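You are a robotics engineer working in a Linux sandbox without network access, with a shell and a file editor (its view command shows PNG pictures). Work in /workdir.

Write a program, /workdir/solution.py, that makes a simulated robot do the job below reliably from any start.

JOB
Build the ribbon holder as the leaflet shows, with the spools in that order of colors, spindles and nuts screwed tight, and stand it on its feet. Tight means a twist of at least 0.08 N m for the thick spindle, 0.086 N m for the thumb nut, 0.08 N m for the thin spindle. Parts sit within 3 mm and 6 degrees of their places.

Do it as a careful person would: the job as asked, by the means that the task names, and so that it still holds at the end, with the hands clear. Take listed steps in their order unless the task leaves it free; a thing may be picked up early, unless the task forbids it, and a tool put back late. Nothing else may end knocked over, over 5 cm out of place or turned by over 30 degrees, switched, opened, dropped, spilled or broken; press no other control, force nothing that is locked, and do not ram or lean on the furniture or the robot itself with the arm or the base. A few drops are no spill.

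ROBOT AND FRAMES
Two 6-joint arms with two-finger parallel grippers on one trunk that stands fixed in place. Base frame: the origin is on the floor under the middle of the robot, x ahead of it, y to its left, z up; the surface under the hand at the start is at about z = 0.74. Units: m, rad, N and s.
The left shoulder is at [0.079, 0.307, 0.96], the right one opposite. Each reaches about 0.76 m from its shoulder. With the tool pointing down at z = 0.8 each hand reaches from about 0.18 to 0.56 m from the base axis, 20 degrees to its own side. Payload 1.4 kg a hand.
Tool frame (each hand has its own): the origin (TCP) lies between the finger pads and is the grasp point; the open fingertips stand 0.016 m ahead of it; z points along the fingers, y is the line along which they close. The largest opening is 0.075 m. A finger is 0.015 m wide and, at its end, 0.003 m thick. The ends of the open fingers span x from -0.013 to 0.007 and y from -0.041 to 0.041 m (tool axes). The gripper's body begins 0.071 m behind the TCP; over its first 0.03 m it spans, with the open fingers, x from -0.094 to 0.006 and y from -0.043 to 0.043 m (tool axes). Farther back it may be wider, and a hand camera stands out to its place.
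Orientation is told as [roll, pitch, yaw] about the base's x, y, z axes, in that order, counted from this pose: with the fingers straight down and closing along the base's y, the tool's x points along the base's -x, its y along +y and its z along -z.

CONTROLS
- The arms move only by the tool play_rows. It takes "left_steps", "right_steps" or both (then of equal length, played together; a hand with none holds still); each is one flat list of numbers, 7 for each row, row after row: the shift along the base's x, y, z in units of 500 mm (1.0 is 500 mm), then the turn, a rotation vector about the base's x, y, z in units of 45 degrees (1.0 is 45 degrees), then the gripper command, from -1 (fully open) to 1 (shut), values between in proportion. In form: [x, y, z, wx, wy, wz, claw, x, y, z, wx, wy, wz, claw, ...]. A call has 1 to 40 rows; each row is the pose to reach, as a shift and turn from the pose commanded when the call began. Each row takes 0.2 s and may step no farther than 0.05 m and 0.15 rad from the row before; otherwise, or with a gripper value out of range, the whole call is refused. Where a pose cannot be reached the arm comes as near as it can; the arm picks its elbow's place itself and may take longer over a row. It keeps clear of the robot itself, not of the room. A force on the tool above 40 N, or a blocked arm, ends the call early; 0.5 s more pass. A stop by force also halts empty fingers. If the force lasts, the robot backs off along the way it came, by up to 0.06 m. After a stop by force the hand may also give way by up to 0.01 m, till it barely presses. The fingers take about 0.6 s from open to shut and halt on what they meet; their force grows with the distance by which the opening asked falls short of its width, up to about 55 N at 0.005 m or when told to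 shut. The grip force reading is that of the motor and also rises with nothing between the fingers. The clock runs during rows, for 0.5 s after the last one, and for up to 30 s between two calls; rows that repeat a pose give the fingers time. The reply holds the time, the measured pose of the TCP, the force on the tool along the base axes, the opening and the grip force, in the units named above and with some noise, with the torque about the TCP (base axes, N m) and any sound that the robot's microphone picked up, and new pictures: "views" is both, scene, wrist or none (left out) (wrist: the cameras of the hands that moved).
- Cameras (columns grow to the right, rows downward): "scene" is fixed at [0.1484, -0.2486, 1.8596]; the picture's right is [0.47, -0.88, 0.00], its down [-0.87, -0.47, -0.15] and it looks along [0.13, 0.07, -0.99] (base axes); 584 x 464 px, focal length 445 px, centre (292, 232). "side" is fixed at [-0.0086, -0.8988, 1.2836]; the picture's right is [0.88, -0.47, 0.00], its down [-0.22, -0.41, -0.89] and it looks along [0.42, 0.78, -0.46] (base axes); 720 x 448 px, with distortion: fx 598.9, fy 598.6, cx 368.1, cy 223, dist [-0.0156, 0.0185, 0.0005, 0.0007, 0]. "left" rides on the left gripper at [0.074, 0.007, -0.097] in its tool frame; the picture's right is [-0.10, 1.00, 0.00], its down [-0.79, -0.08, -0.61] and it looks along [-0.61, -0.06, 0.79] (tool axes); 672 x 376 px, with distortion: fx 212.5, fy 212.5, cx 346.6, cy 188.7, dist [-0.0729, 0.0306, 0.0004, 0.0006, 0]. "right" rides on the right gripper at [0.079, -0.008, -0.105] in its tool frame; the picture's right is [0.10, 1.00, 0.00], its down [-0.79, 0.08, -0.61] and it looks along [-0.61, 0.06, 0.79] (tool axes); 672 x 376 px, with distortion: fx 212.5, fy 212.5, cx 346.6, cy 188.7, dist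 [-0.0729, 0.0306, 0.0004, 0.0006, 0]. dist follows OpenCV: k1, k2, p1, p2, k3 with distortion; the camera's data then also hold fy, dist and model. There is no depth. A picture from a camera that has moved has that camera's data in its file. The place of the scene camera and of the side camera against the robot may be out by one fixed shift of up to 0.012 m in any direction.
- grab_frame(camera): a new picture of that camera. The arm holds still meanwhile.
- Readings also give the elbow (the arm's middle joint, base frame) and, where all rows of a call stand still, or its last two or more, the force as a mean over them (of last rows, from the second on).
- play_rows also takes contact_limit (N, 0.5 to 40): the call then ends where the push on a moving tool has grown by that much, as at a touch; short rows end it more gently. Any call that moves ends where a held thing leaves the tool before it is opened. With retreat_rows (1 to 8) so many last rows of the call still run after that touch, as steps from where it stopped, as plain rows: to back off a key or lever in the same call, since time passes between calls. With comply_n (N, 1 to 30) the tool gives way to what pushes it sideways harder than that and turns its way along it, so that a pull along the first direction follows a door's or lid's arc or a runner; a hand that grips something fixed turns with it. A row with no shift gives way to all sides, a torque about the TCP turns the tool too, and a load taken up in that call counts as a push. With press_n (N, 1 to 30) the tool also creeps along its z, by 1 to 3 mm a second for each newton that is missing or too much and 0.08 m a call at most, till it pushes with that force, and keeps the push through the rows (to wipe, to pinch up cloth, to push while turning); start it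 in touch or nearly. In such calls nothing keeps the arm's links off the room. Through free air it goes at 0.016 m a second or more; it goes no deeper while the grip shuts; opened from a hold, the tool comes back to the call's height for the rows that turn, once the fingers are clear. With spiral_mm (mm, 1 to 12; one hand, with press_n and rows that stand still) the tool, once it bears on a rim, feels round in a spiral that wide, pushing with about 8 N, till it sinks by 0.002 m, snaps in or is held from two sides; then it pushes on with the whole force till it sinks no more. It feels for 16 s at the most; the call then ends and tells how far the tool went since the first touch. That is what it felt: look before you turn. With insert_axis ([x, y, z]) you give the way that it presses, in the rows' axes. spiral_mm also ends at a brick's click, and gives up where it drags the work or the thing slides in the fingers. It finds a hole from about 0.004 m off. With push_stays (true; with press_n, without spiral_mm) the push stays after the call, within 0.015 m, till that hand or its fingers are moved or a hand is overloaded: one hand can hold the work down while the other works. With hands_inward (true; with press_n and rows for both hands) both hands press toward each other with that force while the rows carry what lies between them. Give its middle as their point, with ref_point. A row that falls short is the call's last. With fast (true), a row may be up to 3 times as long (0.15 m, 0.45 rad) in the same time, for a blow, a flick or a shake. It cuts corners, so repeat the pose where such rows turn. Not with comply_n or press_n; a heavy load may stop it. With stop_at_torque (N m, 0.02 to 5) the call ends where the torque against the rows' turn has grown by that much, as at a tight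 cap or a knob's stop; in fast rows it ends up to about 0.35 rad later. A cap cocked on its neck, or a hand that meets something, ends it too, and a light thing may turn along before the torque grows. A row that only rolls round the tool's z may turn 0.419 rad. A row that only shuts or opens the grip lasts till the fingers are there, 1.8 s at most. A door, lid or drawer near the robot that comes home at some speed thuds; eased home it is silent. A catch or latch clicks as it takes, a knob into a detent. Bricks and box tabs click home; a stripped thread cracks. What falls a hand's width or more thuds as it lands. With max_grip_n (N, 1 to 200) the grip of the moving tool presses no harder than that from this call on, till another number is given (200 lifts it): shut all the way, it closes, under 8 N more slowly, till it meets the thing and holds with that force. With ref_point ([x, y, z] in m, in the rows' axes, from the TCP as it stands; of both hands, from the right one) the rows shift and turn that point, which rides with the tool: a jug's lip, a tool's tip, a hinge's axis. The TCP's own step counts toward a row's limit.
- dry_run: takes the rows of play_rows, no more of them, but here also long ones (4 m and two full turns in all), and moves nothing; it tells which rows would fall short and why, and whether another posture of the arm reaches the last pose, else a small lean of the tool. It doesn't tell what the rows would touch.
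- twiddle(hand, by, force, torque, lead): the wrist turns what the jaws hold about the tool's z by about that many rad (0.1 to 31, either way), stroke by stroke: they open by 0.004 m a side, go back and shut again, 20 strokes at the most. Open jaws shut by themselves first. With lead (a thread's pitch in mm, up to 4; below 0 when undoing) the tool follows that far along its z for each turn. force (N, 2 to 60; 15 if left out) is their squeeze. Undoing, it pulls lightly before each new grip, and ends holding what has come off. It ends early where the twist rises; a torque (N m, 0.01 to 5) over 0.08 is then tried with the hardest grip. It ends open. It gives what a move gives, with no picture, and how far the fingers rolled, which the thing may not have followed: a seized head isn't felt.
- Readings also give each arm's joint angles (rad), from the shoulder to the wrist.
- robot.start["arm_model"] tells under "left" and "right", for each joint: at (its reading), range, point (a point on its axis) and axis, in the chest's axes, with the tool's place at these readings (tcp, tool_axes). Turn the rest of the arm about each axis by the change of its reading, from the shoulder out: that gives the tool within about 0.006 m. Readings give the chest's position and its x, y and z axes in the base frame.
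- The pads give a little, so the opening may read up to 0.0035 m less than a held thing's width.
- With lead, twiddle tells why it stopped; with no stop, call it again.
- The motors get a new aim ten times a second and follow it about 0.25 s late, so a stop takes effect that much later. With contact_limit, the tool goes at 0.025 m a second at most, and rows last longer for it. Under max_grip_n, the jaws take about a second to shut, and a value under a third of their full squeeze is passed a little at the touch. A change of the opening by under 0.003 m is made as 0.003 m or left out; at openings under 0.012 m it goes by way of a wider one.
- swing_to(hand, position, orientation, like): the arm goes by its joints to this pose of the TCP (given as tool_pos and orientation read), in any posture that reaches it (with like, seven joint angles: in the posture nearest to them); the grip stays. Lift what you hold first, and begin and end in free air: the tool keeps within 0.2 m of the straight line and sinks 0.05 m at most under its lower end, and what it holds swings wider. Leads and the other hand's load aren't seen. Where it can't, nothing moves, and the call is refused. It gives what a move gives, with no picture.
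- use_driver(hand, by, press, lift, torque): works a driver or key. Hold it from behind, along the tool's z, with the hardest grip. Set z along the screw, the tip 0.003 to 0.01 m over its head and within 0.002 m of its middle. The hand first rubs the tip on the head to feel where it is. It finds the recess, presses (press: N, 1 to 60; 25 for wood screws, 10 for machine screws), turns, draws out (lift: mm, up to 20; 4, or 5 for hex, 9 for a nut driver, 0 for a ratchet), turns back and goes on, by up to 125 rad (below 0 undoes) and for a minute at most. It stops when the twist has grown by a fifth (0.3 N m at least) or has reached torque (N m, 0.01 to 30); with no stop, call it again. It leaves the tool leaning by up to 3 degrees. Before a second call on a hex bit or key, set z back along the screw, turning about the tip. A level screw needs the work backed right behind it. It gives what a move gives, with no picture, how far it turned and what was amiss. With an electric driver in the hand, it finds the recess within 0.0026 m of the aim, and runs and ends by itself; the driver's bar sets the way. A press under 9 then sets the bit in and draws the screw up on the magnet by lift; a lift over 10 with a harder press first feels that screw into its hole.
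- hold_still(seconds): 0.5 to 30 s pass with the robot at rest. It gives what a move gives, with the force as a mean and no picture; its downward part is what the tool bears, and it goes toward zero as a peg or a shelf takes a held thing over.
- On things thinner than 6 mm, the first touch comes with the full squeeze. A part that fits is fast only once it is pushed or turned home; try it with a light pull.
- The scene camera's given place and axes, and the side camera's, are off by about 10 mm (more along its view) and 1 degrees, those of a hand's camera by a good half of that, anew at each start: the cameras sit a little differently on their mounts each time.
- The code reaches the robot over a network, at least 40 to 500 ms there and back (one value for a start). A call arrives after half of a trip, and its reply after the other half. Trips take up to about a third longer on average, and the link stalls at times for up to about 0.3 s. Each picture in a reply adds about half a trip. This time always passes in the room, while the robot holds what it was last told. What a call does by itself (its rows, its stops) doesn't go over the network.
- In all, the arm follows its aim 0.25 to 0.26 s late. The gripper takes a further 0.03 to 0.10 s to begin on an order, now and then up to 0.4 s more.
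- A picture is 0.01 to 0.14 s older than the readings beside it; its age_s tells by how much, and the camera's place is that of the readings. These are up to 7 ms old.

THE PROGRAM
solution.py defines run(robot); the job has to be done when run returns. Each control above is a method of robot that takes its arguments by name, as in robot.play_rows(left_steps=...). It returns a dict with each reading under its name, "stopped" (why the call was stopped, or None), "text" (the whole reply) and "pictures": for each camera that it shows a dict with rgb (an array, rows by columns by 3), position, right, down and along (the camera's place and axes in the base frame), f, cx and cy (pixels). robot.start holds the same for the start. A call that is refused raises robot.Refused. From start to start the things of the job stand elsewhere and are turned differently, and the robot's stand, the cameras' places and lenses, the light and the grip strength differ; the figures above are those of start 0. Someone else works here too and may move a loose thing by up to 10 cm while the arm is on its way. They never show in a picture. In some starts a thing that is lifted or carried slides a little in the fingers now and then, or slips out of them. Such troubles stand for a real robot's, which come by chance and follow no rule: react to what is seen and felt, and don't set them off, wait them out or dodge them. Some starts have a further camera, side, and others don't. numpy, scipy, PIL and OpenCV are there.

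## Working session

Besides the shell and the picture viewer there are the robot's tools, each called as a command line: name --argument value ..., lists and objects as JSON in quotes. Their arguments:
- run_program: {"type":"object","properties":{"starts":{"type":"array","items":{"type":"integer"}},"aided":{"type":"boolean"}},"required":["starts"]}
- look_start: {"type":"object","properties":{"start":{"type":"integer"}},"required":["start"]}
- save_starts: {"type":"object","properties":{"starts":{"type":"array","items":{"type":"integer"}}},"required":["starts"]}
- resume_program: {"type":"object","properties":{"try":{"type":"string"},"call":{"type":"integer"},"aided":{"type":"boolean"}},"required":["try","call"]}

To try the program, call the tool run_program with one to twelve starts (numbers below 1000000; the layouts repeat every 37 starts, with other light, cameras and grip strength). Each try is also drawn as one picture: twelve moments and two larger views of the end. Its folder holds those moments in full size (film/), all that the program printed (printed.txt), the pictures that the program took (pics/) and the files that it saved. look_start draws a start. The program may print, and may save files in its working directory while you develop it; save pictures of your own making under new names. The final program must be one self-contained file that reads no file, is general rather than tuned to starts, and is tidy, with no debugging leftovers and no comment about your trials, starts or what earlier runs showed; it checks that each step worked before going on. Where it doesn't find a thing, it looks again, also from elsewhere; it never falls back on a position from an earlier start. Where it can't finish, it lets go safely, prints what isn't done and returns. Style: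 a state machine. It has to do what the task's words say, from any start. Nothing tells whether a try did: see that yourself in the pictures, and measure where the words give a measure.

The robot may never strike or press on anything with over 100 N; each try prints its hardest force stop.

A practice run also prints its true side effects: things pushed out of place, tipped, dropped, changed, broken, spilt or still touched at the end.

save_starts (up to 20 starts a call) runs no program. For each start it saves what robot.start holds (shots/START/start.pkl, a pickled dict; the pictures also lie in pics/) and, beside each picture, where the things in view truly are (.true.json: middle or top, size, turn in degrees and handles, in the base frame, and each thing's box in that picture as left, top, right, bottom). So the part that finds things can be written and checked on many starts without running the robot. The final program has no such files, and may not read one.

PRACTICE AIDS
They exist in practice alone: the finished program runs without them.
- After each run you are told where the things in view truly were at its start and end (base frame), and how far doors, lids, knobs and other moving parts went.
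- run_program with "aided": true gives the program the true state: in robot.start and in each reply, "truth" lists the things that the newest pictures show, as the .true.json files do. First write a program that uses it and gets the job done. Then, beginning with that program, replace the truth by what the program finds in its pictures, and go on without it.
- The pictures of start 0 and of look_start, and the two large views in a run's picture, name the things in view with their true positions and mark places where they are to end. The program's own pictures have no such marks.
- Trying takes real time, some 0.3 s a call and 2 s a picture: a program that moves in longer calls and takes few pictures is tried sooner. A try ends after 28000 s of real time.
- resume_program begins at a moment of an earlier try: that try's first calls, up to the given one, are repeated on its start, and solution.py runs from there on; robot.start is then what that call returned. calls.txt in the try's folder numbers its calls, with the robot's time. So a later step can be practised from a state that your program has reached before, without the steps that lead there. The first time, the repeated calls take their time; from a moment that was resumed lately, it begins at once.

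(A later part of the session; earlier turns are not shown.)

run_program --starts '[225,226,229,230,232,236,238,244,246,250,254,256]'

```text
start 225: the program ran to its end; ended at 2482 s after 977 calls; force stops 0; side effects: none; picture: runs/044_start225/film.png
truly, at the start (base frame, m): threaded end panel middle [0.48, 0.088, 0.755], turned -91.0 degrees; broad ribbon spool middle [0.296, 0.289, 0.763], turned -30.0 degrees; broad ribbon spool middle [0.437, 0.229, 0.765], turned -107.0 degrees; broad ribbon spool middle [0.638, 0.235, 0.765], turned 128.0 degrees; narrow ribbon spool middle [0.318, 0.127, 0.759], turned 36.0 degrees; narrow ribbon spool middle [0.39, 0.51, 0.759], turned -117.0 degrees; narrow ribbon spool middle [0.63, 0.354, 0.759], turned -14.0 degrees; narrow ribbon spool middle [0.388, 0.312, 0.759], turned 97.0 degrees; narrow ribbon spool middle [0.543, 0.279, 0.759], turned -140.0 degrees; cross rail middle [0.365, -0.271, 0.815], turned -91.0 degrees; plain end panel middle [0.496, -0.212, 0.794], turned -91.0 degrees; thick spindle middle [0.366, -0.171, 0.822], turned -91.0 degrees; thumb nut middle [0.422, -0.228, 0.757], turned -26.0 degrees; thin spindle middle [0.366, -0.221, 0.822], turned -91.0 degrees; thumb nut middle [0.291, -0.237, 0.751], turned 126.0 degrees; ribbon holder project board middle [0.495, 0.088, 0.752], turned -91.0 degrees
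truly, at the end (base frame, m): threaded end panel middle [0.47, -0.108, 0.795], turned -118.0 degrees; broad ribbon spool middle [0.431, -0.133, 0.801], turned 64.0 degrees; broad ribbon spool middle [0.402, -0.117, 0.801], turned -118.0 degrees; broad ribbon spool middle [0.373, -0.102, 0.801], turned 62.0 degrees; narrow ribbon spool middle [0.475, -0.066, 0.802], turned -119.0 degrees; narrow ribbon spool middle [0.457, -0.056, 0.802], turned -119.0 degrees; narrow ribbon spool middle [0.44, -0.046, 0.802], turned -119.0 degrees; narrow ribbon spool middle [0.422, -0.037, 0.801], turned 61.0 degrees; narrow ribbon spool middle [0.405, -0.027, 0.801], turned -118.0 degrees; cross rail middle [0.42, -0.08, 0.764], turned -119.0 degrees; plain end panel middle [0.369, -0.052, 0.794], turned -118.0 degrees; thick spindle middle [0.394, -0.113, 0.802], turned 61.0 degrees; thumb nut middle [0.375, -0.011, 0.803], turned -118.0 degrees; thin spindle middle [0.432, -0.042, 0.803], turned 62.0 degrees; thumb nut middle [0.337, -0.082, 0.802], turned 63.0 degrees
place_holder: the right arm was stopped: stopped in row 4 (right hand): the held thing left the tool; the commanded pose is now the measured one.
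take_part: the right hand can't get at the nut 2.

start 226: the program ran to its end; ended at 2553 s after 922 calls; force stops 0; side effects: none; picture: runs/044_start226/film.png
truly, at the start (base frame, m): threaded end panel middle [0.408, 0.036, 0.755], turned -86.0 degrees; broad ribbon spool middle [0.569, 0.16, 0.765], turned 149.0 degrees; broad ribbon spool middle [0.259, 0.433, 0.765], turned -126.0 degrees; broad ribbon spool middle [0.361, 0.38, 0.765], turned -107.0 degrees; narrow ribbon spool middle [0.262, -0.086, 0.759], turned 131.0 degrees; narrow ribbon spool middle [0.508, 0.391, 0.759], turned -20.0 degrees; narrow ribbon spool middle [0.544, 0.275, 0.759], turned -93.0 degrees; narrow ribbon spool middle [0.443, 0.233, 0.759], turned 141.0 degrees; narrow ribbon spool middle [0.313, 0.015, 0.759], turned 104.0 degrees; cross rail middle [0.323, -0.331, 0.815], turned -86.0 degrees; plain end panel middle [0.448, -0.262, 0.794], turned -86.0 degrees; thick spindle middle [0.316, -0.231, 0.822], turned -86.0 degrees; thumb nut middle [0.294, 0.103, 0.757], turned -17.0 degrees; thin spindle middle [0.319, -0.281, 0.822], turned -86.0 degrees; thumb nut middle [0.235, -0.16, 0.751], turned 103.0 degrees; ribbon holder project board middle [0.423, 0.037, 0.752], turned -86.0 degrees
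truly, at the end (base frame, m): threaded end panel middle [0.293, -0.106, 0.794], turned 107.0 degrees; broad ribbon spool middle [0.303, -0.061, 0.801], turned 107.0 degrees; broad ribbon spool middle [0.334, -0.051, 0.801], turned 107.0 degrees; broad ribbon spool middle [0.366, -0.042, 0.801], turned -73.0 degrees; narrow ribbon spool middle [0.319, -0.139, 0.801], turned 107.0 degrees; narrow ribbon spool middle [0.339, -0.134, 0.801], turned 107.0 degrees; narrow ribbon spool middle [0.358, -0.128, 0.801], turned -73.0 degrees; narrow ribbon spool middle [0.377, -0.122, 0.801], turned -73.0 degrees; narrow ribbon spool middle [0.396, -0.116, 0.801], turned -73.0 degrees; cross rail middle [0.348, -0.09, 0.763], turned 106.0 degrees; plain end panel middle [0.404, -0.073, 0.794], turned -73.0 degrees; thick spindle middle [0.343, -0.049, 0.802], turned -73.0 degrees; thumb nut middle [0.429, -0.107, 0.802], turned -73.0 degrees; thin spindle middle [0.366, -0.125, 0.802], turned 107.0 degrees; thumb nut middle [0.406, -0.03, 0.802], turned -73.0 degrees
place_holder: the holder didn't come along: stopped in row 9 (right hand): the held thing left the tool; the commanded pose is now the measured one.
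take_part: the right arm was stopped: stopped in row 7 (right hand): the held thing left the tool; the commanded pose is now the measured one.
take_part: the right hand can't get at the nut 2.
place_holder: the holder didn't come along: stopped in row 12 (right hand): the held thing left the tool; the commanded pose is now the measured one.
stand_up: the holder is not to be seen from the side.

start 229: the program ran to its end; ended at 2152 s after 841 calls; force stops 0; side effects: none; picture: runs/044_start229/film.png
truly, at the start (base frame, m): threaded end panel middle [0.379, 0.034, 0.755], turned -90.0 degrees; broad ribbon spool middle [0.504, 0.245, 0.765], turned -93.0 degrees; broad ribbon spool middle [0.544, 0.158, 0.765], turned -166.0 degrees; broad ribbon spool middle [0.35, 0.387, 0.765], turned 130.0 degrees; narrow ribbon spool middle [0.27, 0.063, 0.759], turned -109.0 degrees; narrow ribbon spool middle [0.446, 0.392, 0.759], turned 67.0 degrees; narrow ribbon spool middle [0.379, 0.168, 0.759], turned 155.0 degrees; narrow ribbon spool middle [0.195, 0.378, 0.756], turned 37.0 degrees; narrow ribbon spool middle [0.351, 0.252, 0.759], turned 73.0 degrees; cross rail middle [0.268, -0.326, 0.815], turned -90.0 degrees; plain end panel middle [0.398, -0.267, 0.794], turned -90.0 degrees; thick spindle middle [0.268, -0.226, 0.822], turned -90.0 degrees; thumb nut middle [0.241, -0.097, 0.757], turned 177.0 degrees; thin spindle middle [0.268, -0.276, 0.822], turned -90.0 degrees; thumb nut middle [0.469, -0.174, 0.757], turned 113.0 degrees; ribbon holder project board middle [0.394, 0.033, 0.752], turned -90.0 degrees
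truly, at the end (base frame, m): threaded end panel middle [0.273, -0.131, 0.795], turned 121.0 degrees; broad ribbon spool middle [0.272, -0.085, 0.801], turned 120.0 degrees; broad ribbon spool middle [0.3, -0.068, 0.8], turned -59.0 degrees; broad ribbon spool middle [0.328, -0.051, 0.8], turned -59.0 degrees; narrow ribbon spool middle [0.308, -0.156, 0.802], turned 121.0 degrees; narrow ribbon spool middle [0.325, -0.146, 0.802], turned -62.0 degrees; narrow ribbon spool middle [0.342, -0.136, 0.801], turned -59.0 degrees; narrow ribbon spool middle [0.359, -0.126, 0.801], turned -59.0 degrees; narrow ribbon spool middle [0.377, -0.115, 0.801], turned -59.0 degrees; cross rail middle [0.323, -0.102, 0.764], turned 121.0 degrees; plain end panel middle [0.373, -0.072, 0.794], turned 121.0 degrees; thick spindle middle [0.308, -0.063, 0.802], turned -59.0 degrees; thumb nut middle [0.405, -0.098, 0.802], turned -59.0 degrees; thin spindle middle [0.349, -0.132, 0.803], turned 121.0 degrees; thumb nut middle [0.364, -0.029, 0.801], turned 122.0 degrees

start 230: the program ran to its end; ended at 3149 s after 1001 calls; force stops 0; side effects: none; picture: runs/044_start230/film.png
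truly, at the start (base frame, m): threaded end panel middle [0.537, 0.069, 0.755], turned -91.0 degrees; broad ribbon spool middle [0.589, 0.364, 0.765], turned -166.0 degrees; broad ribbon spool middle [0.63, 0.057, 0.765], turned -180.0 degrees; broad ribbon spool middle [0.474, 0.214, 0.765], turned 2.0 degrees; narrow ribbon spool middle [0.676, 0.28, 0.759], turned 131.0 degrees; narrow ribbon spool middle [0.388, 0.151, 0.759], turned 87.0 degrees; narrow ribbon spool middle [0.701, 0.114, 0.759], turned 165.0 degrees; narrow ribbon spool middle [0.374, 0.371, 0.759], turned 164.0 degrees; narrow ribbon spool middle [0.449, 0.352, 0.759], turned 7.0 degrees; cross rail middle [0.422, -0.29, 0.815], turned -91.0 degrees; plain end panel middle [0.553, -0.232, 0.794], turned -91.0 degrees; thick spindle middle [0.423, -0.19, 0.822], turned -91.0 degrees; thumb nut middle [0.469, -0.379, 0.752], turned -20.0 degrees; thin spindle middle [0.422, -0.24, 0.822], turned -91.0 degrees; thumb nut middle [0.336, -0.052, 0.748], turned 17.0 degrees; ribbon holder project board middle [0.552, 0.068, 0.752], turned -91.0 degrees
truly, at the end (base frame, m): threaded end panel middle [0.387, -0.158, 0.794], turned 90.0 degrees; broad ribbon spool middle [0.41, -0.118, 0.801], turned -90.0 degrees; broad ribbon spool middle [0.443, -0.118, 0.801], turned -90.0 degrees; broad ribbon spool middle [0.476, -0.117, 0.8], turned -90.0 degrees; narrow ribbon spool middle [0.404, -0.198, 0.801], turned 91.0 degrees; narrow ribbon spool middle [0.424, -0.198, 0.801], turned -89.0 degrees; narrow ribbon spool middle [0.444, -0.198, 0.801], turned -89.0 degrees; narrow ribbon spool middle [0.464, -0.198, 0.801], turned -90.0 degrees; narrow ribbon spool middle [0.484, -0.197, 0.801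], turned -90.0 degrees; cross rail middle [0.445, -0.157, 0.764], turned -91.0 degrees; plain end panel middle [0.503, -0.157, 0.794], turned -90.0 degrees; thick spindle middle [0.452, -0.118, 0.802], turned 98.0 degrees; thumb nut middle [0.517, -0.117, 0.802], turned 90.0 degrees; thin spindle middle [0.452, -0.198, 0.802], turned -90.0 degrees; thumb nut middle [0.518, -0.197, 0.802], turned -90.0 degrees
tighten: a pose was out of the right arm's reach.
check_part: the thick is not home.
start_thread: the thin didn't go into its place.
place_holder: the holder didn't come along: stopped in row 7 (right hand): the held thing left the tool; the commanded pose is now the measured one.
tighten: a pose was out of the right arm's reach.
check_part: the nut 1 is not home.
take_part: the right hand can't get at the nut 2.

start 232: the program ran to its end; ended at 2327 s after 837 calls; force stops 0; side effects: none; picture: runs/044_start232/film.png
truly, at the start (base frame, m): threaded end panel middle [0.507, -0.117, 0.755], turned -91.0 degrees; broad ribbon spool middle [0.649, -0.009, 0.765], turned 127.0 degrees; broad ribbon spool middle [0.413, 0.312, 0.765], turned -110.0 degrees; broad ribbon spool middle [0.568, 0.316, 0.765], turned -118.0 degrees; narrow ribbon spool middle [0.387, -0.192, 0.759], turned 87.0 degrees; narrow ribbon spool middle [0.389, 0.034, 0.759], turned -100.0 degrees; narrow ribbon spool middle [0.417, -0.06, 0.759], turned 10.0 degrees; narrow ribbon spool middle [0.646, 0.181, 0.759], turned 140.0 degrees; narrow ribbon spool middle [0.468, 0.014, 0.759], turned -167.0 degrees; cross rail middle [0.393, -0.476, 0.815], turned -91.0 degrees; plain end panel middle [0.524, -0.417, 0.794], turned -91.0 degrees; thick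 spindle middle [0.394, -0.376, 0.822], turned -91.0 degrees; thumb nut middle [0.369, -0.548, 0.757], turned 51.0 degrees; thin spindle middle [0.394, -0.426, 0.822], turned -91.0 degrees; thumb nut middle [0.59, -0.457, 0.757], turned -152.0 degrees; ribbon holder project board middle [0.522, -0.117, 0.752], turned -91.0 degrees
truly, at the end (base frame, m): threaded end panel middle [0.355, -0.262, 0.795], turned 91.0 degrees; broad ribbon spool middle [0.376, -0.221, 0.801], turned -87.0 degrees; broad ribbon spool middle [0.409, -0.22, 0.801], turned 90.0 degrees; broad ribbon spool middle [0.442, -0.22, 0.8], turned 92.0 degrees; narrow ribbon spool middle [0.372, -0.301, 0.802], turned 91.0 degrees; narrow ribbon spool middle [0.393, -0.301, 0.802], turned 90.0 degrees; narrow ribbon spool middle [0.413, -0.3, 0.802], turned 89.0 degrees; narrow ribbon spool middle [0.433, -0.3, 0.802], turned -89.0 degrees; narrow ribbon spool middle [0.453, -0.299, 0.801], turned 92.0 degrees; cross rail middle [0.412, -0.262, 0.764], turned 91.0 degrees; plain end panel middle [0.471, -0.26, 0.794], turned 91.0 degrees; thick spindle middle [0.419, -0.22, 0.802], turned 77.0 degrees; thumb nut middle [0.486, -0.299, 0.802], turned 93.0 degrees; thin spindle middle [0.421, -0.3, 0.803], turned 88.0 degrees; thumb nut middle [0.484, -0.219, 0.801], turned -93.0 degrees
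check_part: there is no clear way for the right arm.
take_part: the right hand can't get at the nut 2.

start 236: the program ran to its end; ended at 2603 s after 898 calls; force stops 0; side effects: none; picture: runs/044_start236/film.png
truly, at the start (base frame, m): threaded end panel middle [0.518, 0.045, 0.755], turned -88.0 degrees; broad ribbon spool middle [0.353, 0.47, 0.765], turned -33.0 degrees; broad ribbon spool middle [0.53, 0.284, 0.765], turned -53.0 degrees; broad ribbon spool middle [0.531, 0.457, 0.765], turned 36.0 degrees; narrow ribbon spool middle [0.356, 0.156, 0.759], turned -138.0 degrees; narrow ribbon spool middle [0.618, 0.429, 0.759], turned 154.0 degrees; narrow ribbon spool middle [0.662, 0.07, 0.759], turned 81.0 degrees; narrow ribbon spool middle [0.527, 0.185, 0.759], turned -99.0 degrees; narrow ribbon spool middle [0.623, 0.263, 0.759], turned -51.0 degrees; cross rail middle [0.418, -0.318, 0.815], turned -88.0 degrees; plain end panel middle [0.546, -0.254, 0.794], turned -88.0 degrees; thick spindle middle [0.415, -0.218, 0.822], turned -88.0 degrees; thumb nut middle [0.56, -0.126, 0.757], turned 44.0 degrees; thin spindle middle [0.417, -0.268, 0.822], turned -88.0 degrees; thumb nut middle [0.64, 0.172, 0.757], turned -174.0 degrees
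truly, at the end (base frame, m): threaded end panel middle [0.5, -0.09, 0.794], turned -91.0 degrees; broad ribbon spool middle [0.476, -0.13, 0.801], turned -90.0 degrees; broad ribbon spool middle [0.443, -0.128, 0.801], turned 89.0 degrees; broad ribbon spool middle [0.41, -0.128, 0.801], turned -82.0 degrees; narrow ribbon spool middle [0.484, -0.049, 0.801], turned -91.0 degrees; narrow ribbon spool middle [0.464, -0.049, 0.801], turned -91.0 degrees; narrow ribbon spool middle [0.444, -0.048, 0.801], turned 88.0 degrees; narrow ribbon spool middle [0.424, -0.048, 0.801], turned -91.0 degrees; narrow ribbon spool middle [0.404, -0.048, 0.801], turned 89.0 degrees; cross rail middle [0.442, -0.088, 0.763], turned 89.0 degrees; plain end panel middle [0.384, -0.087, 0.794], turned 89.0 degrees; thick spindle middle [0.434, -0.128, 0.802], turned 88.0 degrees; thumb nut middle [0.371, -0.047, 0.802], turned -91.0 degrees; thin spindle middle [0.436, -0.048, 0.802], turned 89.0 degrees; thumb nut middle [0.369, -0.127, 0.802], turned -91.0 degrees
start_thread: the thin didn't go into its place.
try_thread: the thread of the thin didn't take.

start 238: the program ran to its end; ended at 2115 s after 783 calls; force stops 0; side effects: none; picture: runs/044_start238/film.png
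truly, at the start (base frame, m): threaded end panel middle [0.404, -0.034, 0.755], turned -92.0 degrees; broad ribbon spool middle [0.53, 0.231, 0.765], turned 70.0 degrees; broad ribbon spool middle [0.547, 0.034, 0.765], turned -128.0 degrees; broad ribbon spool middle [0.499, 0.121, 0.765], turned 94.0 degrees; narrow ribbon spool middle [0.238, -0.055, 0.759], turned -105.0 degrees; narrow ribbon spool middle [0.291, 0.163, 0.759], turned -107.0 degrees; narrow ribbon spool middle [0.502, 0.382, 0.759], turned 25.0 degrees; narrow ribbon spool middle [0.243, 0.27, 0.759], turned 176.0 degrees; narrow ribbon spool middle [0.362, 0.103, 0.759], turned 174.0 degrees; cross rail middle [0.28, -0.389, 0.815], turned -92.0 degrees; plain end panel middle [0.412, -0.335, 0.794], turned -92.0 degrees; thick spindle middle [0.284, -0.289, 0.822], turned -92.0 degrees; thumb nut middle [0.492, -0.191, 0.757], turned 121.0 degrees; thin spindle middle [0.282, -0.339, 0.822], turned -92.0 degrees; thumb nut middle [0.462, -0.289, 0.757], turned -77.0 degrees; ribbon holder project board middle [0.419, -0.035, 0.752], turned -92.0 degrees
truly, at the end (base frame, m): threaded end panel middle [0.251, -0.207, 0.795], turned 91.0 degrees; broad ribbon spool middle [0.273, -0.166, 0.801], turned -89.0 degrees; broad ribbon spool middle [0.306, -0.165, 0.801], turned -85.0 degrees; broad ribbon spool middle [0.339, -0.165, 0.8], turned -93.0 degrees; narrow ribbon spool middle [0.27, -0.246, 0.802], turned 91.0 degrees; narrow ribbon spool middle [0.29, -0.246, 0.802], turned -96.0 degrees; narrow ribbon spool middle [0.31, -0.245, 0.802], turned -89.0 degrees; narrow ribbon spool middle [0.331, -0.245, 0.802], turned 91.0 degrees; narrow ribbon spool middle [0.351, -0.244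, 0.801], turned -89.0 degrees; cross rail middle [0.309, -0.206, 0.764], turned 91.0 degrees; plain end panel middle [0.367, -0.205, 0.794], turned 91.0 degrees; thick spindle middle [0.315, -0.165, 0.802], turned -90.0 degrees; thumb nut middle [0.382, -0.244, 0.803], turned -89.0 degrees; thin spindle middle [0.317, -0.245, 0.803], turned 91.0 degrees; thumb nut middle [0.38, -0.164, 0.801], turned -89.0 degrees

start 244: the program ran to its end; ended at 2228 s after 818 calls; force stops 0; side effects: none; picture: runs/044_start244/film.png
truly, at the start (base frame, m): threaded end panel middle [0.425, 0.045, 0.755], turned -90.0 degrees; broad ribbon spool middle [0.55, 0.162, 0.765], turned -148.0 degrees; broad ribbon spool middle [0.503, 0.421, 0.765], turned -144.0 degrees; broad ribbon spool middle [0.334, 0.44, 0.765], turned -174.0 degrees; narrow ribbon spool middle [0.37, 0.348, 0.759], turned 155.0 degrees; narrow ribbon spool middle [0.233, 0.226, 0.755], turned -22.0 degrees; narrow ribbon spool middle [0.542, 0.251, 0.759], turned 57.0 degrees; narrow ribbon spool middle [0.238, 0.477, 0.756], turned -109.0 degrees; narrow ribbon spool middle [0.276, 0.048, 0.759], turned 77.0 degrees; cross rail middle [0.315, -0.315, 0.815], turned -90.0 degrees; plain end panel middle [0.445, -0.255, 0.794], turned -90.0 degrees; thick spindle middle [0.315, -0.215, 0.822], turned -90.0 degrees; thumb nut middle [0.378, -0.334, 0.757], turned 56.0 degrees; thin spindle middle [0.315, -0.265, 0.822], turned -90.0 degrees; thumb nut middle [0.261, -0.184, 0.757], turned -143.0 degrees; ribbon holder project board middle [0.44, 0.045, 0.752], turned -90.0 degrees
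truly, at the end (base frame, m): threaded end panel middle [0.275, -0.183, 0.795], turned 93.0 degrees; broad ribbon spool middle [0.296, -0.142, 0.801], turned -90.0 degrees; broad ribbon spool middle [0.329, -0.14, 0.801], turned -87.0 degrees; broad ribbon spool middle [0.361, -0.138, 0.8], turned 95.0 degrees; narrow ribbon spool middle [0.294, -0.222, 0.802], turned 94.0 degrees; narrow ribbon spool middle [0.314, -0.221, 0.801], turned -87.0 degrees; narrow ribbon spool middle [0.334, -0.219, 0.801], turned -86.0 degrees; narrow ribbon spool middle [0.354, -0.218, 0.801], turned -85.0 degrees; narrow ribbon spool middle [0.375, -0.217, 0.801], turned -86.0 degrees; cross rail middle [0.333, -0.18, 0.764], turned 93.0 degrees; plain end panel middle [0.391, -0.177, 0.794], turned 93.0 degrees; thick spindle middle [0.338, -0.139, 0.802], turned -86.0 degrees; thumb nut middle [0.403, -0.136, 0.801], turned 95.0 degrees; thin spindle middle [0.342, -0.219, 0.802], turned 93.0 degrees; thumb nut middle [0.407, -0.215, 0.802], turned -88.0 degrees

start 246: the program ran to its end; ended at 2750 s after 1002 calls; force stops 0; side effects: none; picture: runs/044_start246/film.png
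truly, at the start (base frame, m): threaded end panel middle [0.384, 0.093, 0.755], turned -90.0 degrees; broad ribbon spool middle [0.511, 0.461, 0.765], turned -161.0 degrees; broad ribbon spool middle [0.281, 0.304, 0.765], turned 147.0 degrees; broad ribbon spool middle [0.358, 0.396, 0.765], turned 178.0 degrees; narrow ribbon spool middle [0.522, 0.183, 0.759], turned -34.0 degrees; narrow ribbon spool middle [0.207, 0.428, 0.759], turned 18.0 degrees; narrow ribbon spool middle [0.511, 0.306, 0.759], turned -172.0 degrees; narrow ribbon spool middle [0.356, 0.482, 0.759], turned 125.0 degrees; narrow ribbon spool middle [0.211, 0.183, 0.759], turned 60.0 degrees; cross rail middle [0.277, -0.268, 0.815], turned -90.0 degrees; plain end panel middle [0.406, -0.207, 0.794], turned -90.0 degrees; thick spindle middle [0.276, -0.168, 0.822], turned -90.0 degrees; thumb nut middle [0.197, -0.185, 0.754], turned 92.0 degrees; thin spindle middle [0.277, -0.218, 0.822], turned -90.0 degrees; thumb nut middle [0.534, 0.099, 0.757], turned 90.0 degrees; ribbon holder project board middle [0.399, 0.093, 0.752], turned -90.0 degrees
truly, at the end (base frame, m): threaded end panel middle [0.318, -0.134, 0.795], turned 105.0 degrees; broad ribbon spool middle [0.33, -0.09, 0.801], turned 108.0 degrees; broad ribbon spool middle [0.361, -0.081, 0.8], turned -75.0 degrees; broad ribbon spool middle [0.394, -0.072, 0.8], turned -75.0 degrees; narrow ribbon spool middle [0.344, -0.168, 0.801], turned -74.0 degrees; narrow ribbon spool middle [0.364, -0.162, 0.801], turned -76.0 degrees; narrow ribbon spool middle [0.383, -0.157, 0.801], turned 108.0 degrees; narrow ribbon spool middle [0.403, -0.152, 0.801], turned -78.0 degrees; narrow ribbon spool middle [0.422, -0.147,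 0.801], turned -75.0 degrees; cross rail middle [0.374, -0.119, 0.764], turned 105.0 degrees; plain end panel middle [0.43, -0.104, 0.794], turned 105.0 degrees; thick spindle middle [0.37, -0.078, 0.802], turned -74.0 degrees; thumb nut middle [0.433, -0.061, 0.801], turned -73.0 degrees; thin spindle middle [0.392, -0.155, 0.802], turned 106.0 degrees; thumb nut middle [0.454, -0.138, 0.802], turned -75.0 degrees
take_part: the right hand can't get at the orange.
place_holder: the holder didn't come along: stopped in row 7 (right hand): the held thing left the tool; the commanded pose is now the measured one.
take_part: the left arm was stopped: stopped in row 7 (left hand): the held thing left the tool; the commanded pose is now the measured one.

start 250: the program ran to its end; ended at 2224 s after 805 calls; force stops 0; side effects: none; picture: runs/044_start250/film.png
truly, at the start (base frame, m): threaded end panel middle [0.449, -0.113, 0.755], turned -90.0 degrees; broad ribbon spool middle [0.355, -0.138, 0.765], turned 78.0 degrees; broad ribbon spool middle [0.337, 0.251, 0.765], turned 174.0 degrees; broad ribbon spool middle [0.604, 0.142, 0.765], turned 177.0 degrees; narrow ribbon spool middle [0.432, -0.249, 0.759], turned 140.0 degrees; narrow ribbon spool middle [0.328, -0.052, 0.759], turned 19.0 degrees; narrow ribbon spool middle [0.529, 0.318, 0.759], turned -34.0 degrees; narrow ribbon spool middle [0.614, -0.003, 0.759], turned -124.0 degrees; narrow ribbon spool middle [0.363, 0.15, 0.759], turned -32.0 degrees; cross rail middle [0.338, -0.472, 0.815], turned -90.0 degrees; plain end panel middle [0.468, -0.413, 0.794], turned -90.0 degrees; thick spindle middle [0.338, -0.372, 0.822], turned -90.0 degrees; thumb nut middle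 [0.542, -0.462, 0.757], turned -60.0 degrees; thin spindle middle [0.338, -0.422, 0.822], turned -90.0 degrees; thumb nut middle [0.607, -0.119, 0.757], turned -90.0 degrees; ribbon holder project board middle [0.464, -0.113, 0.752], turned -90.0 degrees
truly, at the end (base frame, m): threaded end panel middle [0.302, -0.239, 0.794], turned 92.0 degrees; broad ribbon spool middle [0.324, -0.199, 0.801], turned 87.0 degrees; broad ribbon spool middle [0.357, -0.198, 0.8], turned 92.0 degrees; broad ribbon spool middle [0.39, -0.197, 0.8], turned 92.0 degrees; narrow ribbon spool middle [0.32, -0.278, 0.801], turned -89.0 degrees; narrow ribbon spool middle [0.34, -0.279, 0.801], turned 91.0 degrees; narrow ribbon spool middle [0.36, -0.278, 0.801], turned 92.0 degrees; narrow ribbon spool middle [0.38, -0.277, 0.8], turned -88.0 degrees; narrow ribbon spool middle [0.4, -0.277, 0.8], turned 91.0 degrees; cross rail middle [0.36, -0.239, 0.764], turned 91.0 degrees; plain end panel middle [0.418, -0.237, 0.794], turned 92.0 degrees; thick spindle middle [0.366, -0.198, 0.802], turned -87.0 degrees; thumb nut middle [0.431, -0.196, 0.801], turned -88.0 degrees; thin spindle middle [0.368, -0.277, 0.802], turned 91.0 degrees; thumb nut middle [0.433, -0.275, 0.801], turned -89.0 degrees
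gather: the fingers missed the blue.

start 254: the program ran to its end; ended at 1966 s after 739 calls; force stops 0; side effects: none; picture: runs/044_start254/film.png
truly, at the start (base frame, m): threaded end panel middle [0.366, -0.224, 0.755], turned -93.0 degrees; broad ribbon spool middle [0.273, -0.15, 0.765], turned -84.0 degrees; broad ribbon spool middle [0.533, 0.096, 0.765], turned 50.0 degrees; broad ribbon spool middle [0.478, 0.191, 0.765], turned 35.0 degrees; narrow ribbon spool middle [0.347, -0.003, 0.759], turned 152.0 degrees; narrow ribbon spool middle [0.195, 0.028, 0.756], turned -94.0 degrees; narrow ribbon spool middle [0.302, 0.203, 0.759], turned 106.0 degrees; narrow ribbon spool middle [0.493, -0.023, 0.759], turned -93.0 degrees; narrow ribbon spool middle [0.24, -0.054, 0.759], turned -98.0 degrees; cross rail middle [0.236, -0.578, 0.815], turned -93.0 degrees; plain end panel middle [0.369, -0.525, 0.794], turned -93.0 degrees; thick spindle middle [0.241, -0.478, 0.822], turned -93.0 degrees; thumb nut middle [0.305, -0.544, 0.757], turned -154.0 degrees; thin spindle middle [0.239, -0.528, 0.822], turned -93.0 degrees; thumb nut middle [0.469, -0.136, 0.757], turned 70.0 degrees; ribbon holder project board middle [0.381, -0.225, 0.752], turned -93.0 degrees
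truly, at the end (base frame, m): threaded end panel middle [0.269, -0.187, 0.795], turned 108.0 degrees; broad ribbon spool middle [0.278, -0.142, 0.801], turned -72.0 degrees; broad ribbon spool middle [0.309, -0.132, 0.801], turned -72.0 degrees; broad ribbon spool middle [0.341, -0.122, 0.801], turned -71.0 degrees; narrow ribbon spool middle [0.297, -0.22, 0.801], turned -72.0 degrees; narrow ribbon spool middle [0.316, -0.214, 0.801], turned 108.0 degrees; narrow ribbon spool middle [0.335, -0.208, 0.801], turned -72.0 degrees; narrow ribbon spool middle [0.354, -0.202, 0.801], turned 108.0 degrees; narrow ribbon spool middle [0.373, -0.195, 0.801], turned 108.0 degrees; cross rail middle [0.324, -0.17, 0.764], turned 107.0 degrees; plain end panel middle [0.379, -0.152, 0.794], turned -72.0 degrees; thick spindle middle [0.318, -0.129, 0.802], turned -72.0 degrees; thumb nut middle [0.38, -0.109, 0.802], turned -72.0 degrees; thin spindle middle [0.343, -0.205, 0.803], turned 108.0 degrees; thumb nut middle [0.405, -0.185, 0.803], turned -72.0 degrees; ribbon holder project board middle [0.382, -0.225, 0.752], turned -93.0 degrees

start 256: the program ran to its end; ended at 2294 s after 865 calls; force stops 0; side effects: none; picture: runs/044_start256/film.png
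truly, at the start (base frame, m): threaded end panel middle [0.457, -0.121, 0.755], turned -92.0 degrees; broad ribbon spool middle [0.597, -0.007, 0.765], turned -176.0 degrees; broad ribbon spool middle [0.335, -0.145, 0.765], turned -52.0 degrees; broad ribbon spool middle [0.469, 0.296, 0.765], turned 1.0 degrees; narrow ribbon spool middle [0.332, 0.149, 0.759], turned -176.0 degrees; narrow ribbon spool middle [0.342, 0.311, 0.759], turned -136.0 degrees; narrow ribbon spool middle [0.572, 0.216, 0.759], turned -92.0 degrees; narrow ribbon spool middle [0.456, 0.052, 0.759], turned 102.0 degrees; narrow ribbon spool middle [0.545, 0.092, 0.759], turned -42.0 degrees; cross rail middle [0.337, -0.478, 0.815], turned -92.0 degrees; plain end panel middle [0.469, -0.422, 0.794], turned -92.0 degrees; thick spindle middle [0.34, -0.378, 0.822], turned -92.0 degrees; thumb nut middle [0.592, -0.221, 0.757], turned -19.0 degrees; thin spindle middle [0.339, -0.428, 0.822], turned -92.0 degrees; thumb nut middle [0.357, -0.534, 0.757], turned -46.0 degrees; ribbon holder project board middle [0.472, -0.122, 0.752], turned -92.0 degrees
truly, at the end (base frame, m): threaded end panel middle [0.306, -0.242, 0.796], turned 92.0 degrees; broad ribbon spool middle [0.327, -0.201, 0.801], turned -84.0 degrees; broad ribbon spool middle [0.36, -0.2, 0.801], turned 91.0 degrees; broad ribbon spool middle [0.393, -0.199, 0.8], turned 91.0 degrees; narrow ribbon spool middle [0.324, -0.282, 0.803], turned -88.0 degrees; narrow ribbon spool middle [0.344, -0.281, 0.803], turned -91.0 degrees; narrow ribbon spool middle [0.364, -0.28, 0.802], turned 92.0 degrees; narrow ribbon spool middle [0.384, -0.28, 0.802], turned -88.0 degrees; narrow ribbon spool middle [0.404, -0.278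, 0.802], turned 91.0 degrees; cross rail middle [0.363, -0.241, 0.764], turned 92.0 degrees; plain end panel middle [0.422, -0.238, 0.794], turned -88.0 degrees; thick spindle middle [0.369, -0.2, 0.802], turned -86.0 degrees; thumb nut middle [0.437, -0.277, 0.803], turned -87.0 degrees; thin spindle middle [0.372, -0.28, 0.804], turned 91.0 degrees; thumb nut middle [0.434, -0.197, 0.801], turned 92.0 degrees
```

```bash
cd /workdir && cat src/p*.py | cmp - solution.py && echo SAME && wc -l solution.py && python3 -m py_compile solution.py && echo COMPILES && ls runs | grep '^044' && ls runs/044_start225 runs/044_start225/film
```

```text
SAME
2789 solution.py
COMPILES
044_start225
044_start226
044_start229
044_start230
044_start232
044_start236
044_start238
044_start244
044_start246
044_start250
044_start254
044_start256
runs/044_start225:
calls.txt
film
film.png
pics
printed.txt
solution.py

runs/044_start225/film:
00_0s.png
01_52s.png
02_107s.png
03_208s.png
04_348s.png
05_552s.png
06_902s.png
07_1114s.png
08_1373s.png
09_1691s.png
10_2084s.png
11_2482s.png
```

```bash
cd /workdir && grep -n -i -E "open\(|pickle|truth|imwrite|np\.save|np\.load|debug|trial|earlier run|start [0-9]|TODO|XXX" solution.py | head -30; echo ---; sed -n 1,60p solution.py
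```

```text
---
"""Builds the ribbon holder of the leaflet with two arms and their hand cameras.

The arms' readings are some degrees off, so the program first calibrates each
arm from its own pictures of the spools. Every part is then located again
just before it is handled, measured in the fingers, and checked once it is in
place. The steps of the job are the states of the machine in class Job.
"""

import collections
import functools
import heapq
import itertools
import math

import cv2
import numpy as np
from scipy.spatial import ConvexHull
from scipy.spatial.distance import cdist
from scipy.spatial.transform import Rotation

# ---------------------------------------------------------------------------
# Geometry
# ---------------------------------------------------------------------------

UP = np.array([0.0, 0.0, 1.0])
TOOL_DOWN = np.diag([-1.0, 1.0, -1.0])


class Trouble(Exception):
    """A step did not come out as it should."""


def unit(vector):
    vector = np.asarray(vector, float)
    return vector / (np.linalg.norm(vector, axis=-1, keepdims=True) + 1e-12)


def span(vector):
    """Length of a vector's horizontal part."""
    return math.hypot(vector[0], vector[1])


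def wrap(angle):
    return (angle + math.pi) % (2 * math.pi) - math.pi


def heading(angle):
    return np.array([math.cos(angle), math.sin(angle), 0.0])


def bearing(vector):
    return math.atan2(vector[1], vector[0])


def angle_between(first, second):
    return math.acos(float(np.clip(unit(first) @ unit(second), -1, 1)))


def turn(vector):
    """Rotation matrix of a rotation vector."""
```

```bash
cd /workdir && for n in 225 226 229 230 232 236 238 244 246 250 254 256; do cmp runs/044_start$n/solution.py solution.py && echo same $n; done; python3 - <<'E'
import glob, cv2, numpy as np
ns=[225,226,229,230,232,236,238,244,246,250,254,256]
ims=[]
for n in ns:
    f=sorted(glob.glob(f'runs/044_start{n}/film/*.png'))[-1]
    im=cv2.imread(f); print(n,f,im.shape)
    g=cv2.imread(f'runs/044_start{n}/film.png'); print('  film',g.shape)
    im=cv2.resize(im,(640,int(640*im.shape[0]/im.shape[1])))
    cv2.putText(im,str(n),(8,28),cv2.FONT_HERSHEY_SIMPLEX,1,(0,0,255),2)
    ims.append(im)
h=min(i.shape[0] for i in ims)
ims=[i[:h] for i in ims]
m=np.vstack([np.hstack(ims[r*3:r*3+3]) for r in range(4)])
cv2.imwrite('/tmp/m044.png',m); print(m.shape)
E
```

```text
same 225
same 226
same 229
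same 230
same 232
same 236
same 238
same 244
same 246
same 250
same 254
same 256
225 runs/044_start225/film/11_2482s.png (400, 640, 3)
  film (1000, 1280, 3)
226 runs/044_start226/film/11_2553s.png (400, 640, 3)
  film (1000, 1280, 3)
229 runs/044_start229/film/11_2152s.png (400, 640, 3)
  film (1000, 1280, 3)
230 runs/044_start230/film/11_3149s.png (400, 640, 3)
  film (1000, 1280, 3)
232 runs/044_start232/film/11_2327s.png (400, 640, 3)
  film (1000, 1280, 3)
236 runs/044_start236/film/11_2603s.png (400, 640, 3)
  film (1000, 1280, 3)
238 runs/044_start238/film/11_2115s.png (400, 640, 3)
  film (1000, 1280, 3)
244 runs/044_start244/film/11_2228s.png (400, 640, 3)
  film (1000, 1280, 3)
246 runs/044_start246/film/11_2750s.png (400, 640, 3)
  film (1000, 1280, 3)
250 runs/044_start250/film/11_2224s.png (400, 640, 3)
  film (1000, 1280, 3)
254 runs/044_start254/film/11_1966s.png (400, 640, 3)
  film (1000, 1280, 3)
256 runs/044_start256/film/11_2294s.png (400, 640, 3)
  film (1000, 1280, 3)
(1600, 1920, 3)
```

View /tmp/m044.png

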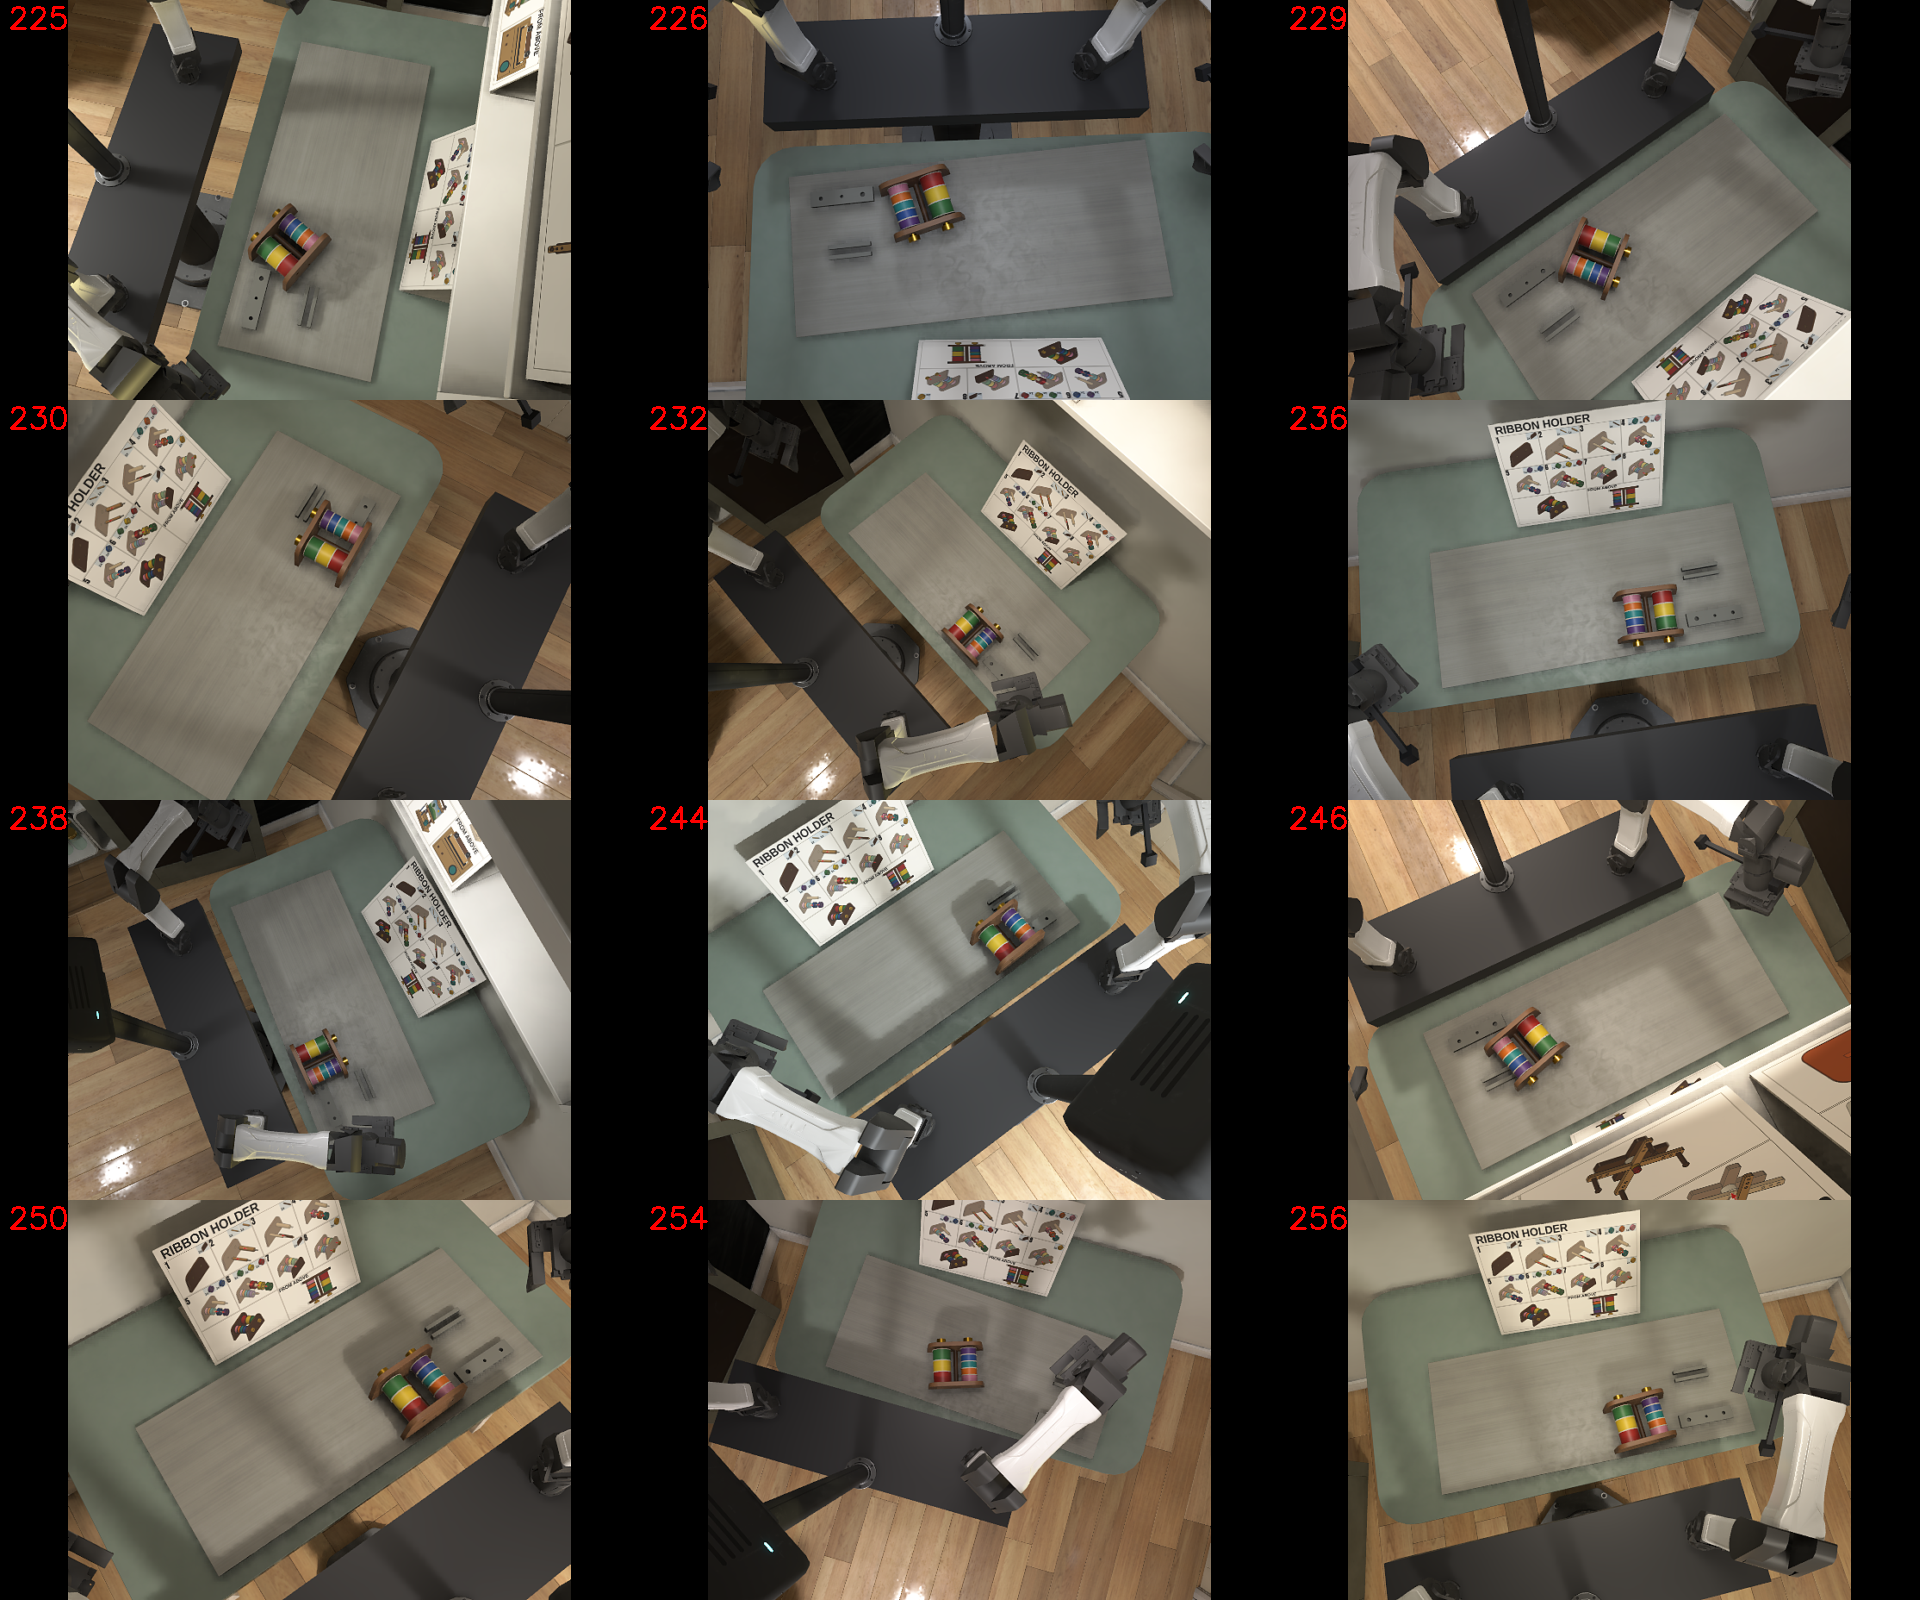

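View /workdir/runs/044_start246/film.png

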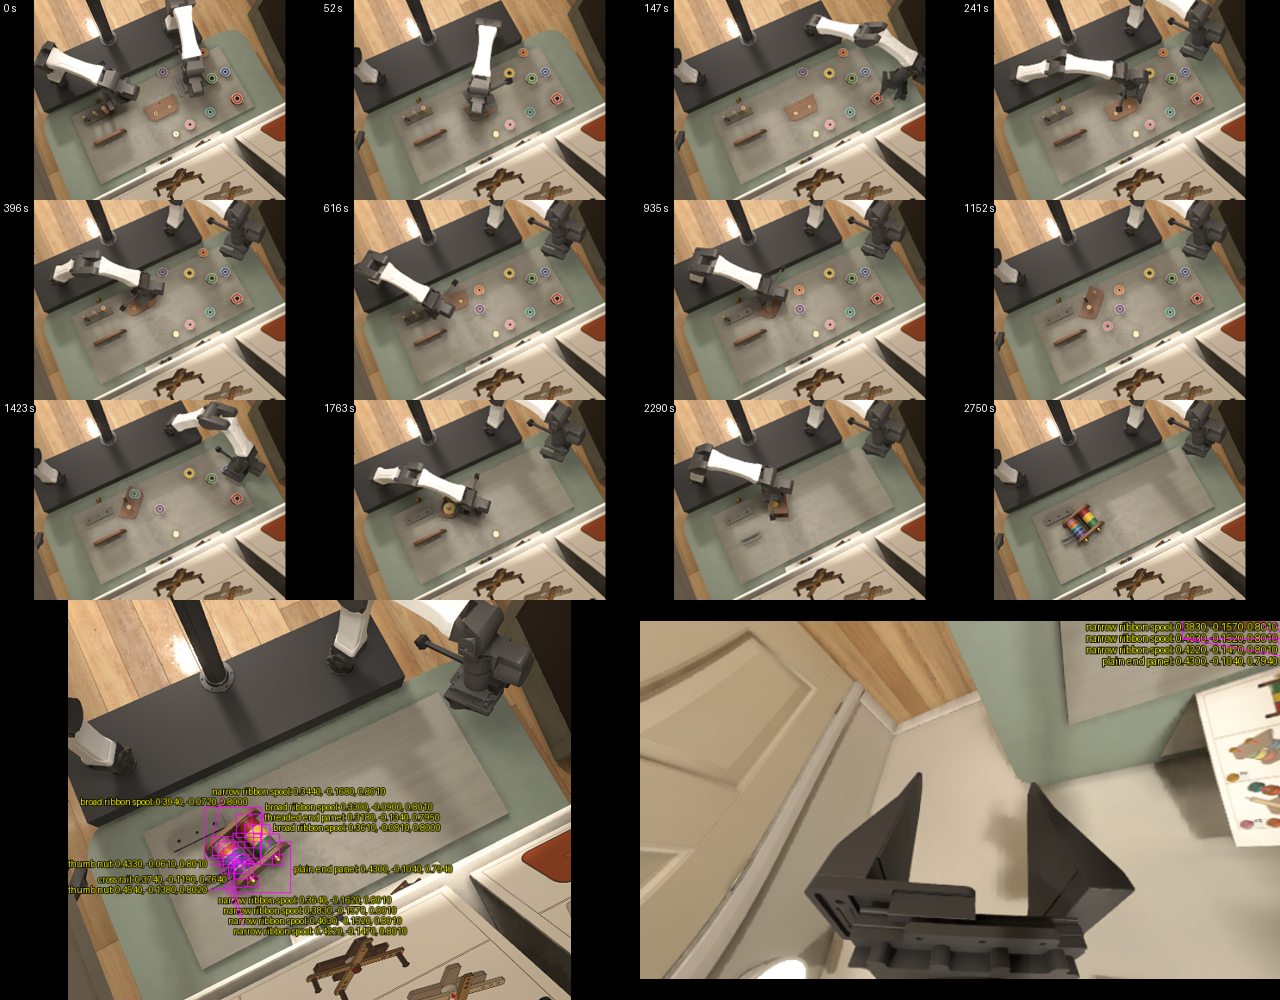

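```bash
cd /workdir && python3 - <<'E'
import glob, cv2, numpy as np
c={246:(885-640+640-640+0,0)}
pts={246:(1527-1280,1048-800),244:(1007-640,938-800),230:(333,543-400),250:(418,1392-1200)}
out=[]
for n,(x,y) in pts.items():
    im=cv2.imread(sorted(glob.glob(f'runs/044_start{n}/film/*.png'))[-1])
    cr=im[max(0,y-80):y+80,max(0,x-100):x+100]
    cr=cv2.resize(cr,(900,720),interpolation=cv2.INTER_CUBIC)
    cv2.putText(cr,str(n),(8,36),cv2.FONT_HERSHEY_SIMPLEX,1.2,(0,0,255),2)
    out.append(cr)
cv2.imwrite('/tmp/z044.png',np.vstack([np.hstack(out[:2]),np.hstack(out[2:])]))
E
tail -25 runs/044_start246/printed.txt; ls runs/044_start246/pics | tail -8
```

```text
take_part: the right hand can't get at the orange.
place_holder: the holder didn't come along: stopped in row 7 (right hand): the held thing left the tool; the commanded pose is now the measured one.
take_part: the left arm was stopped: stopped in row 7 (left hand): the held thing left the tool; the commanded pose is now the measured one.
976_right.json
976_right.png
982_right.json
982_right.png
988_right.json
988_right.png
995_right.json
995_right.png
```

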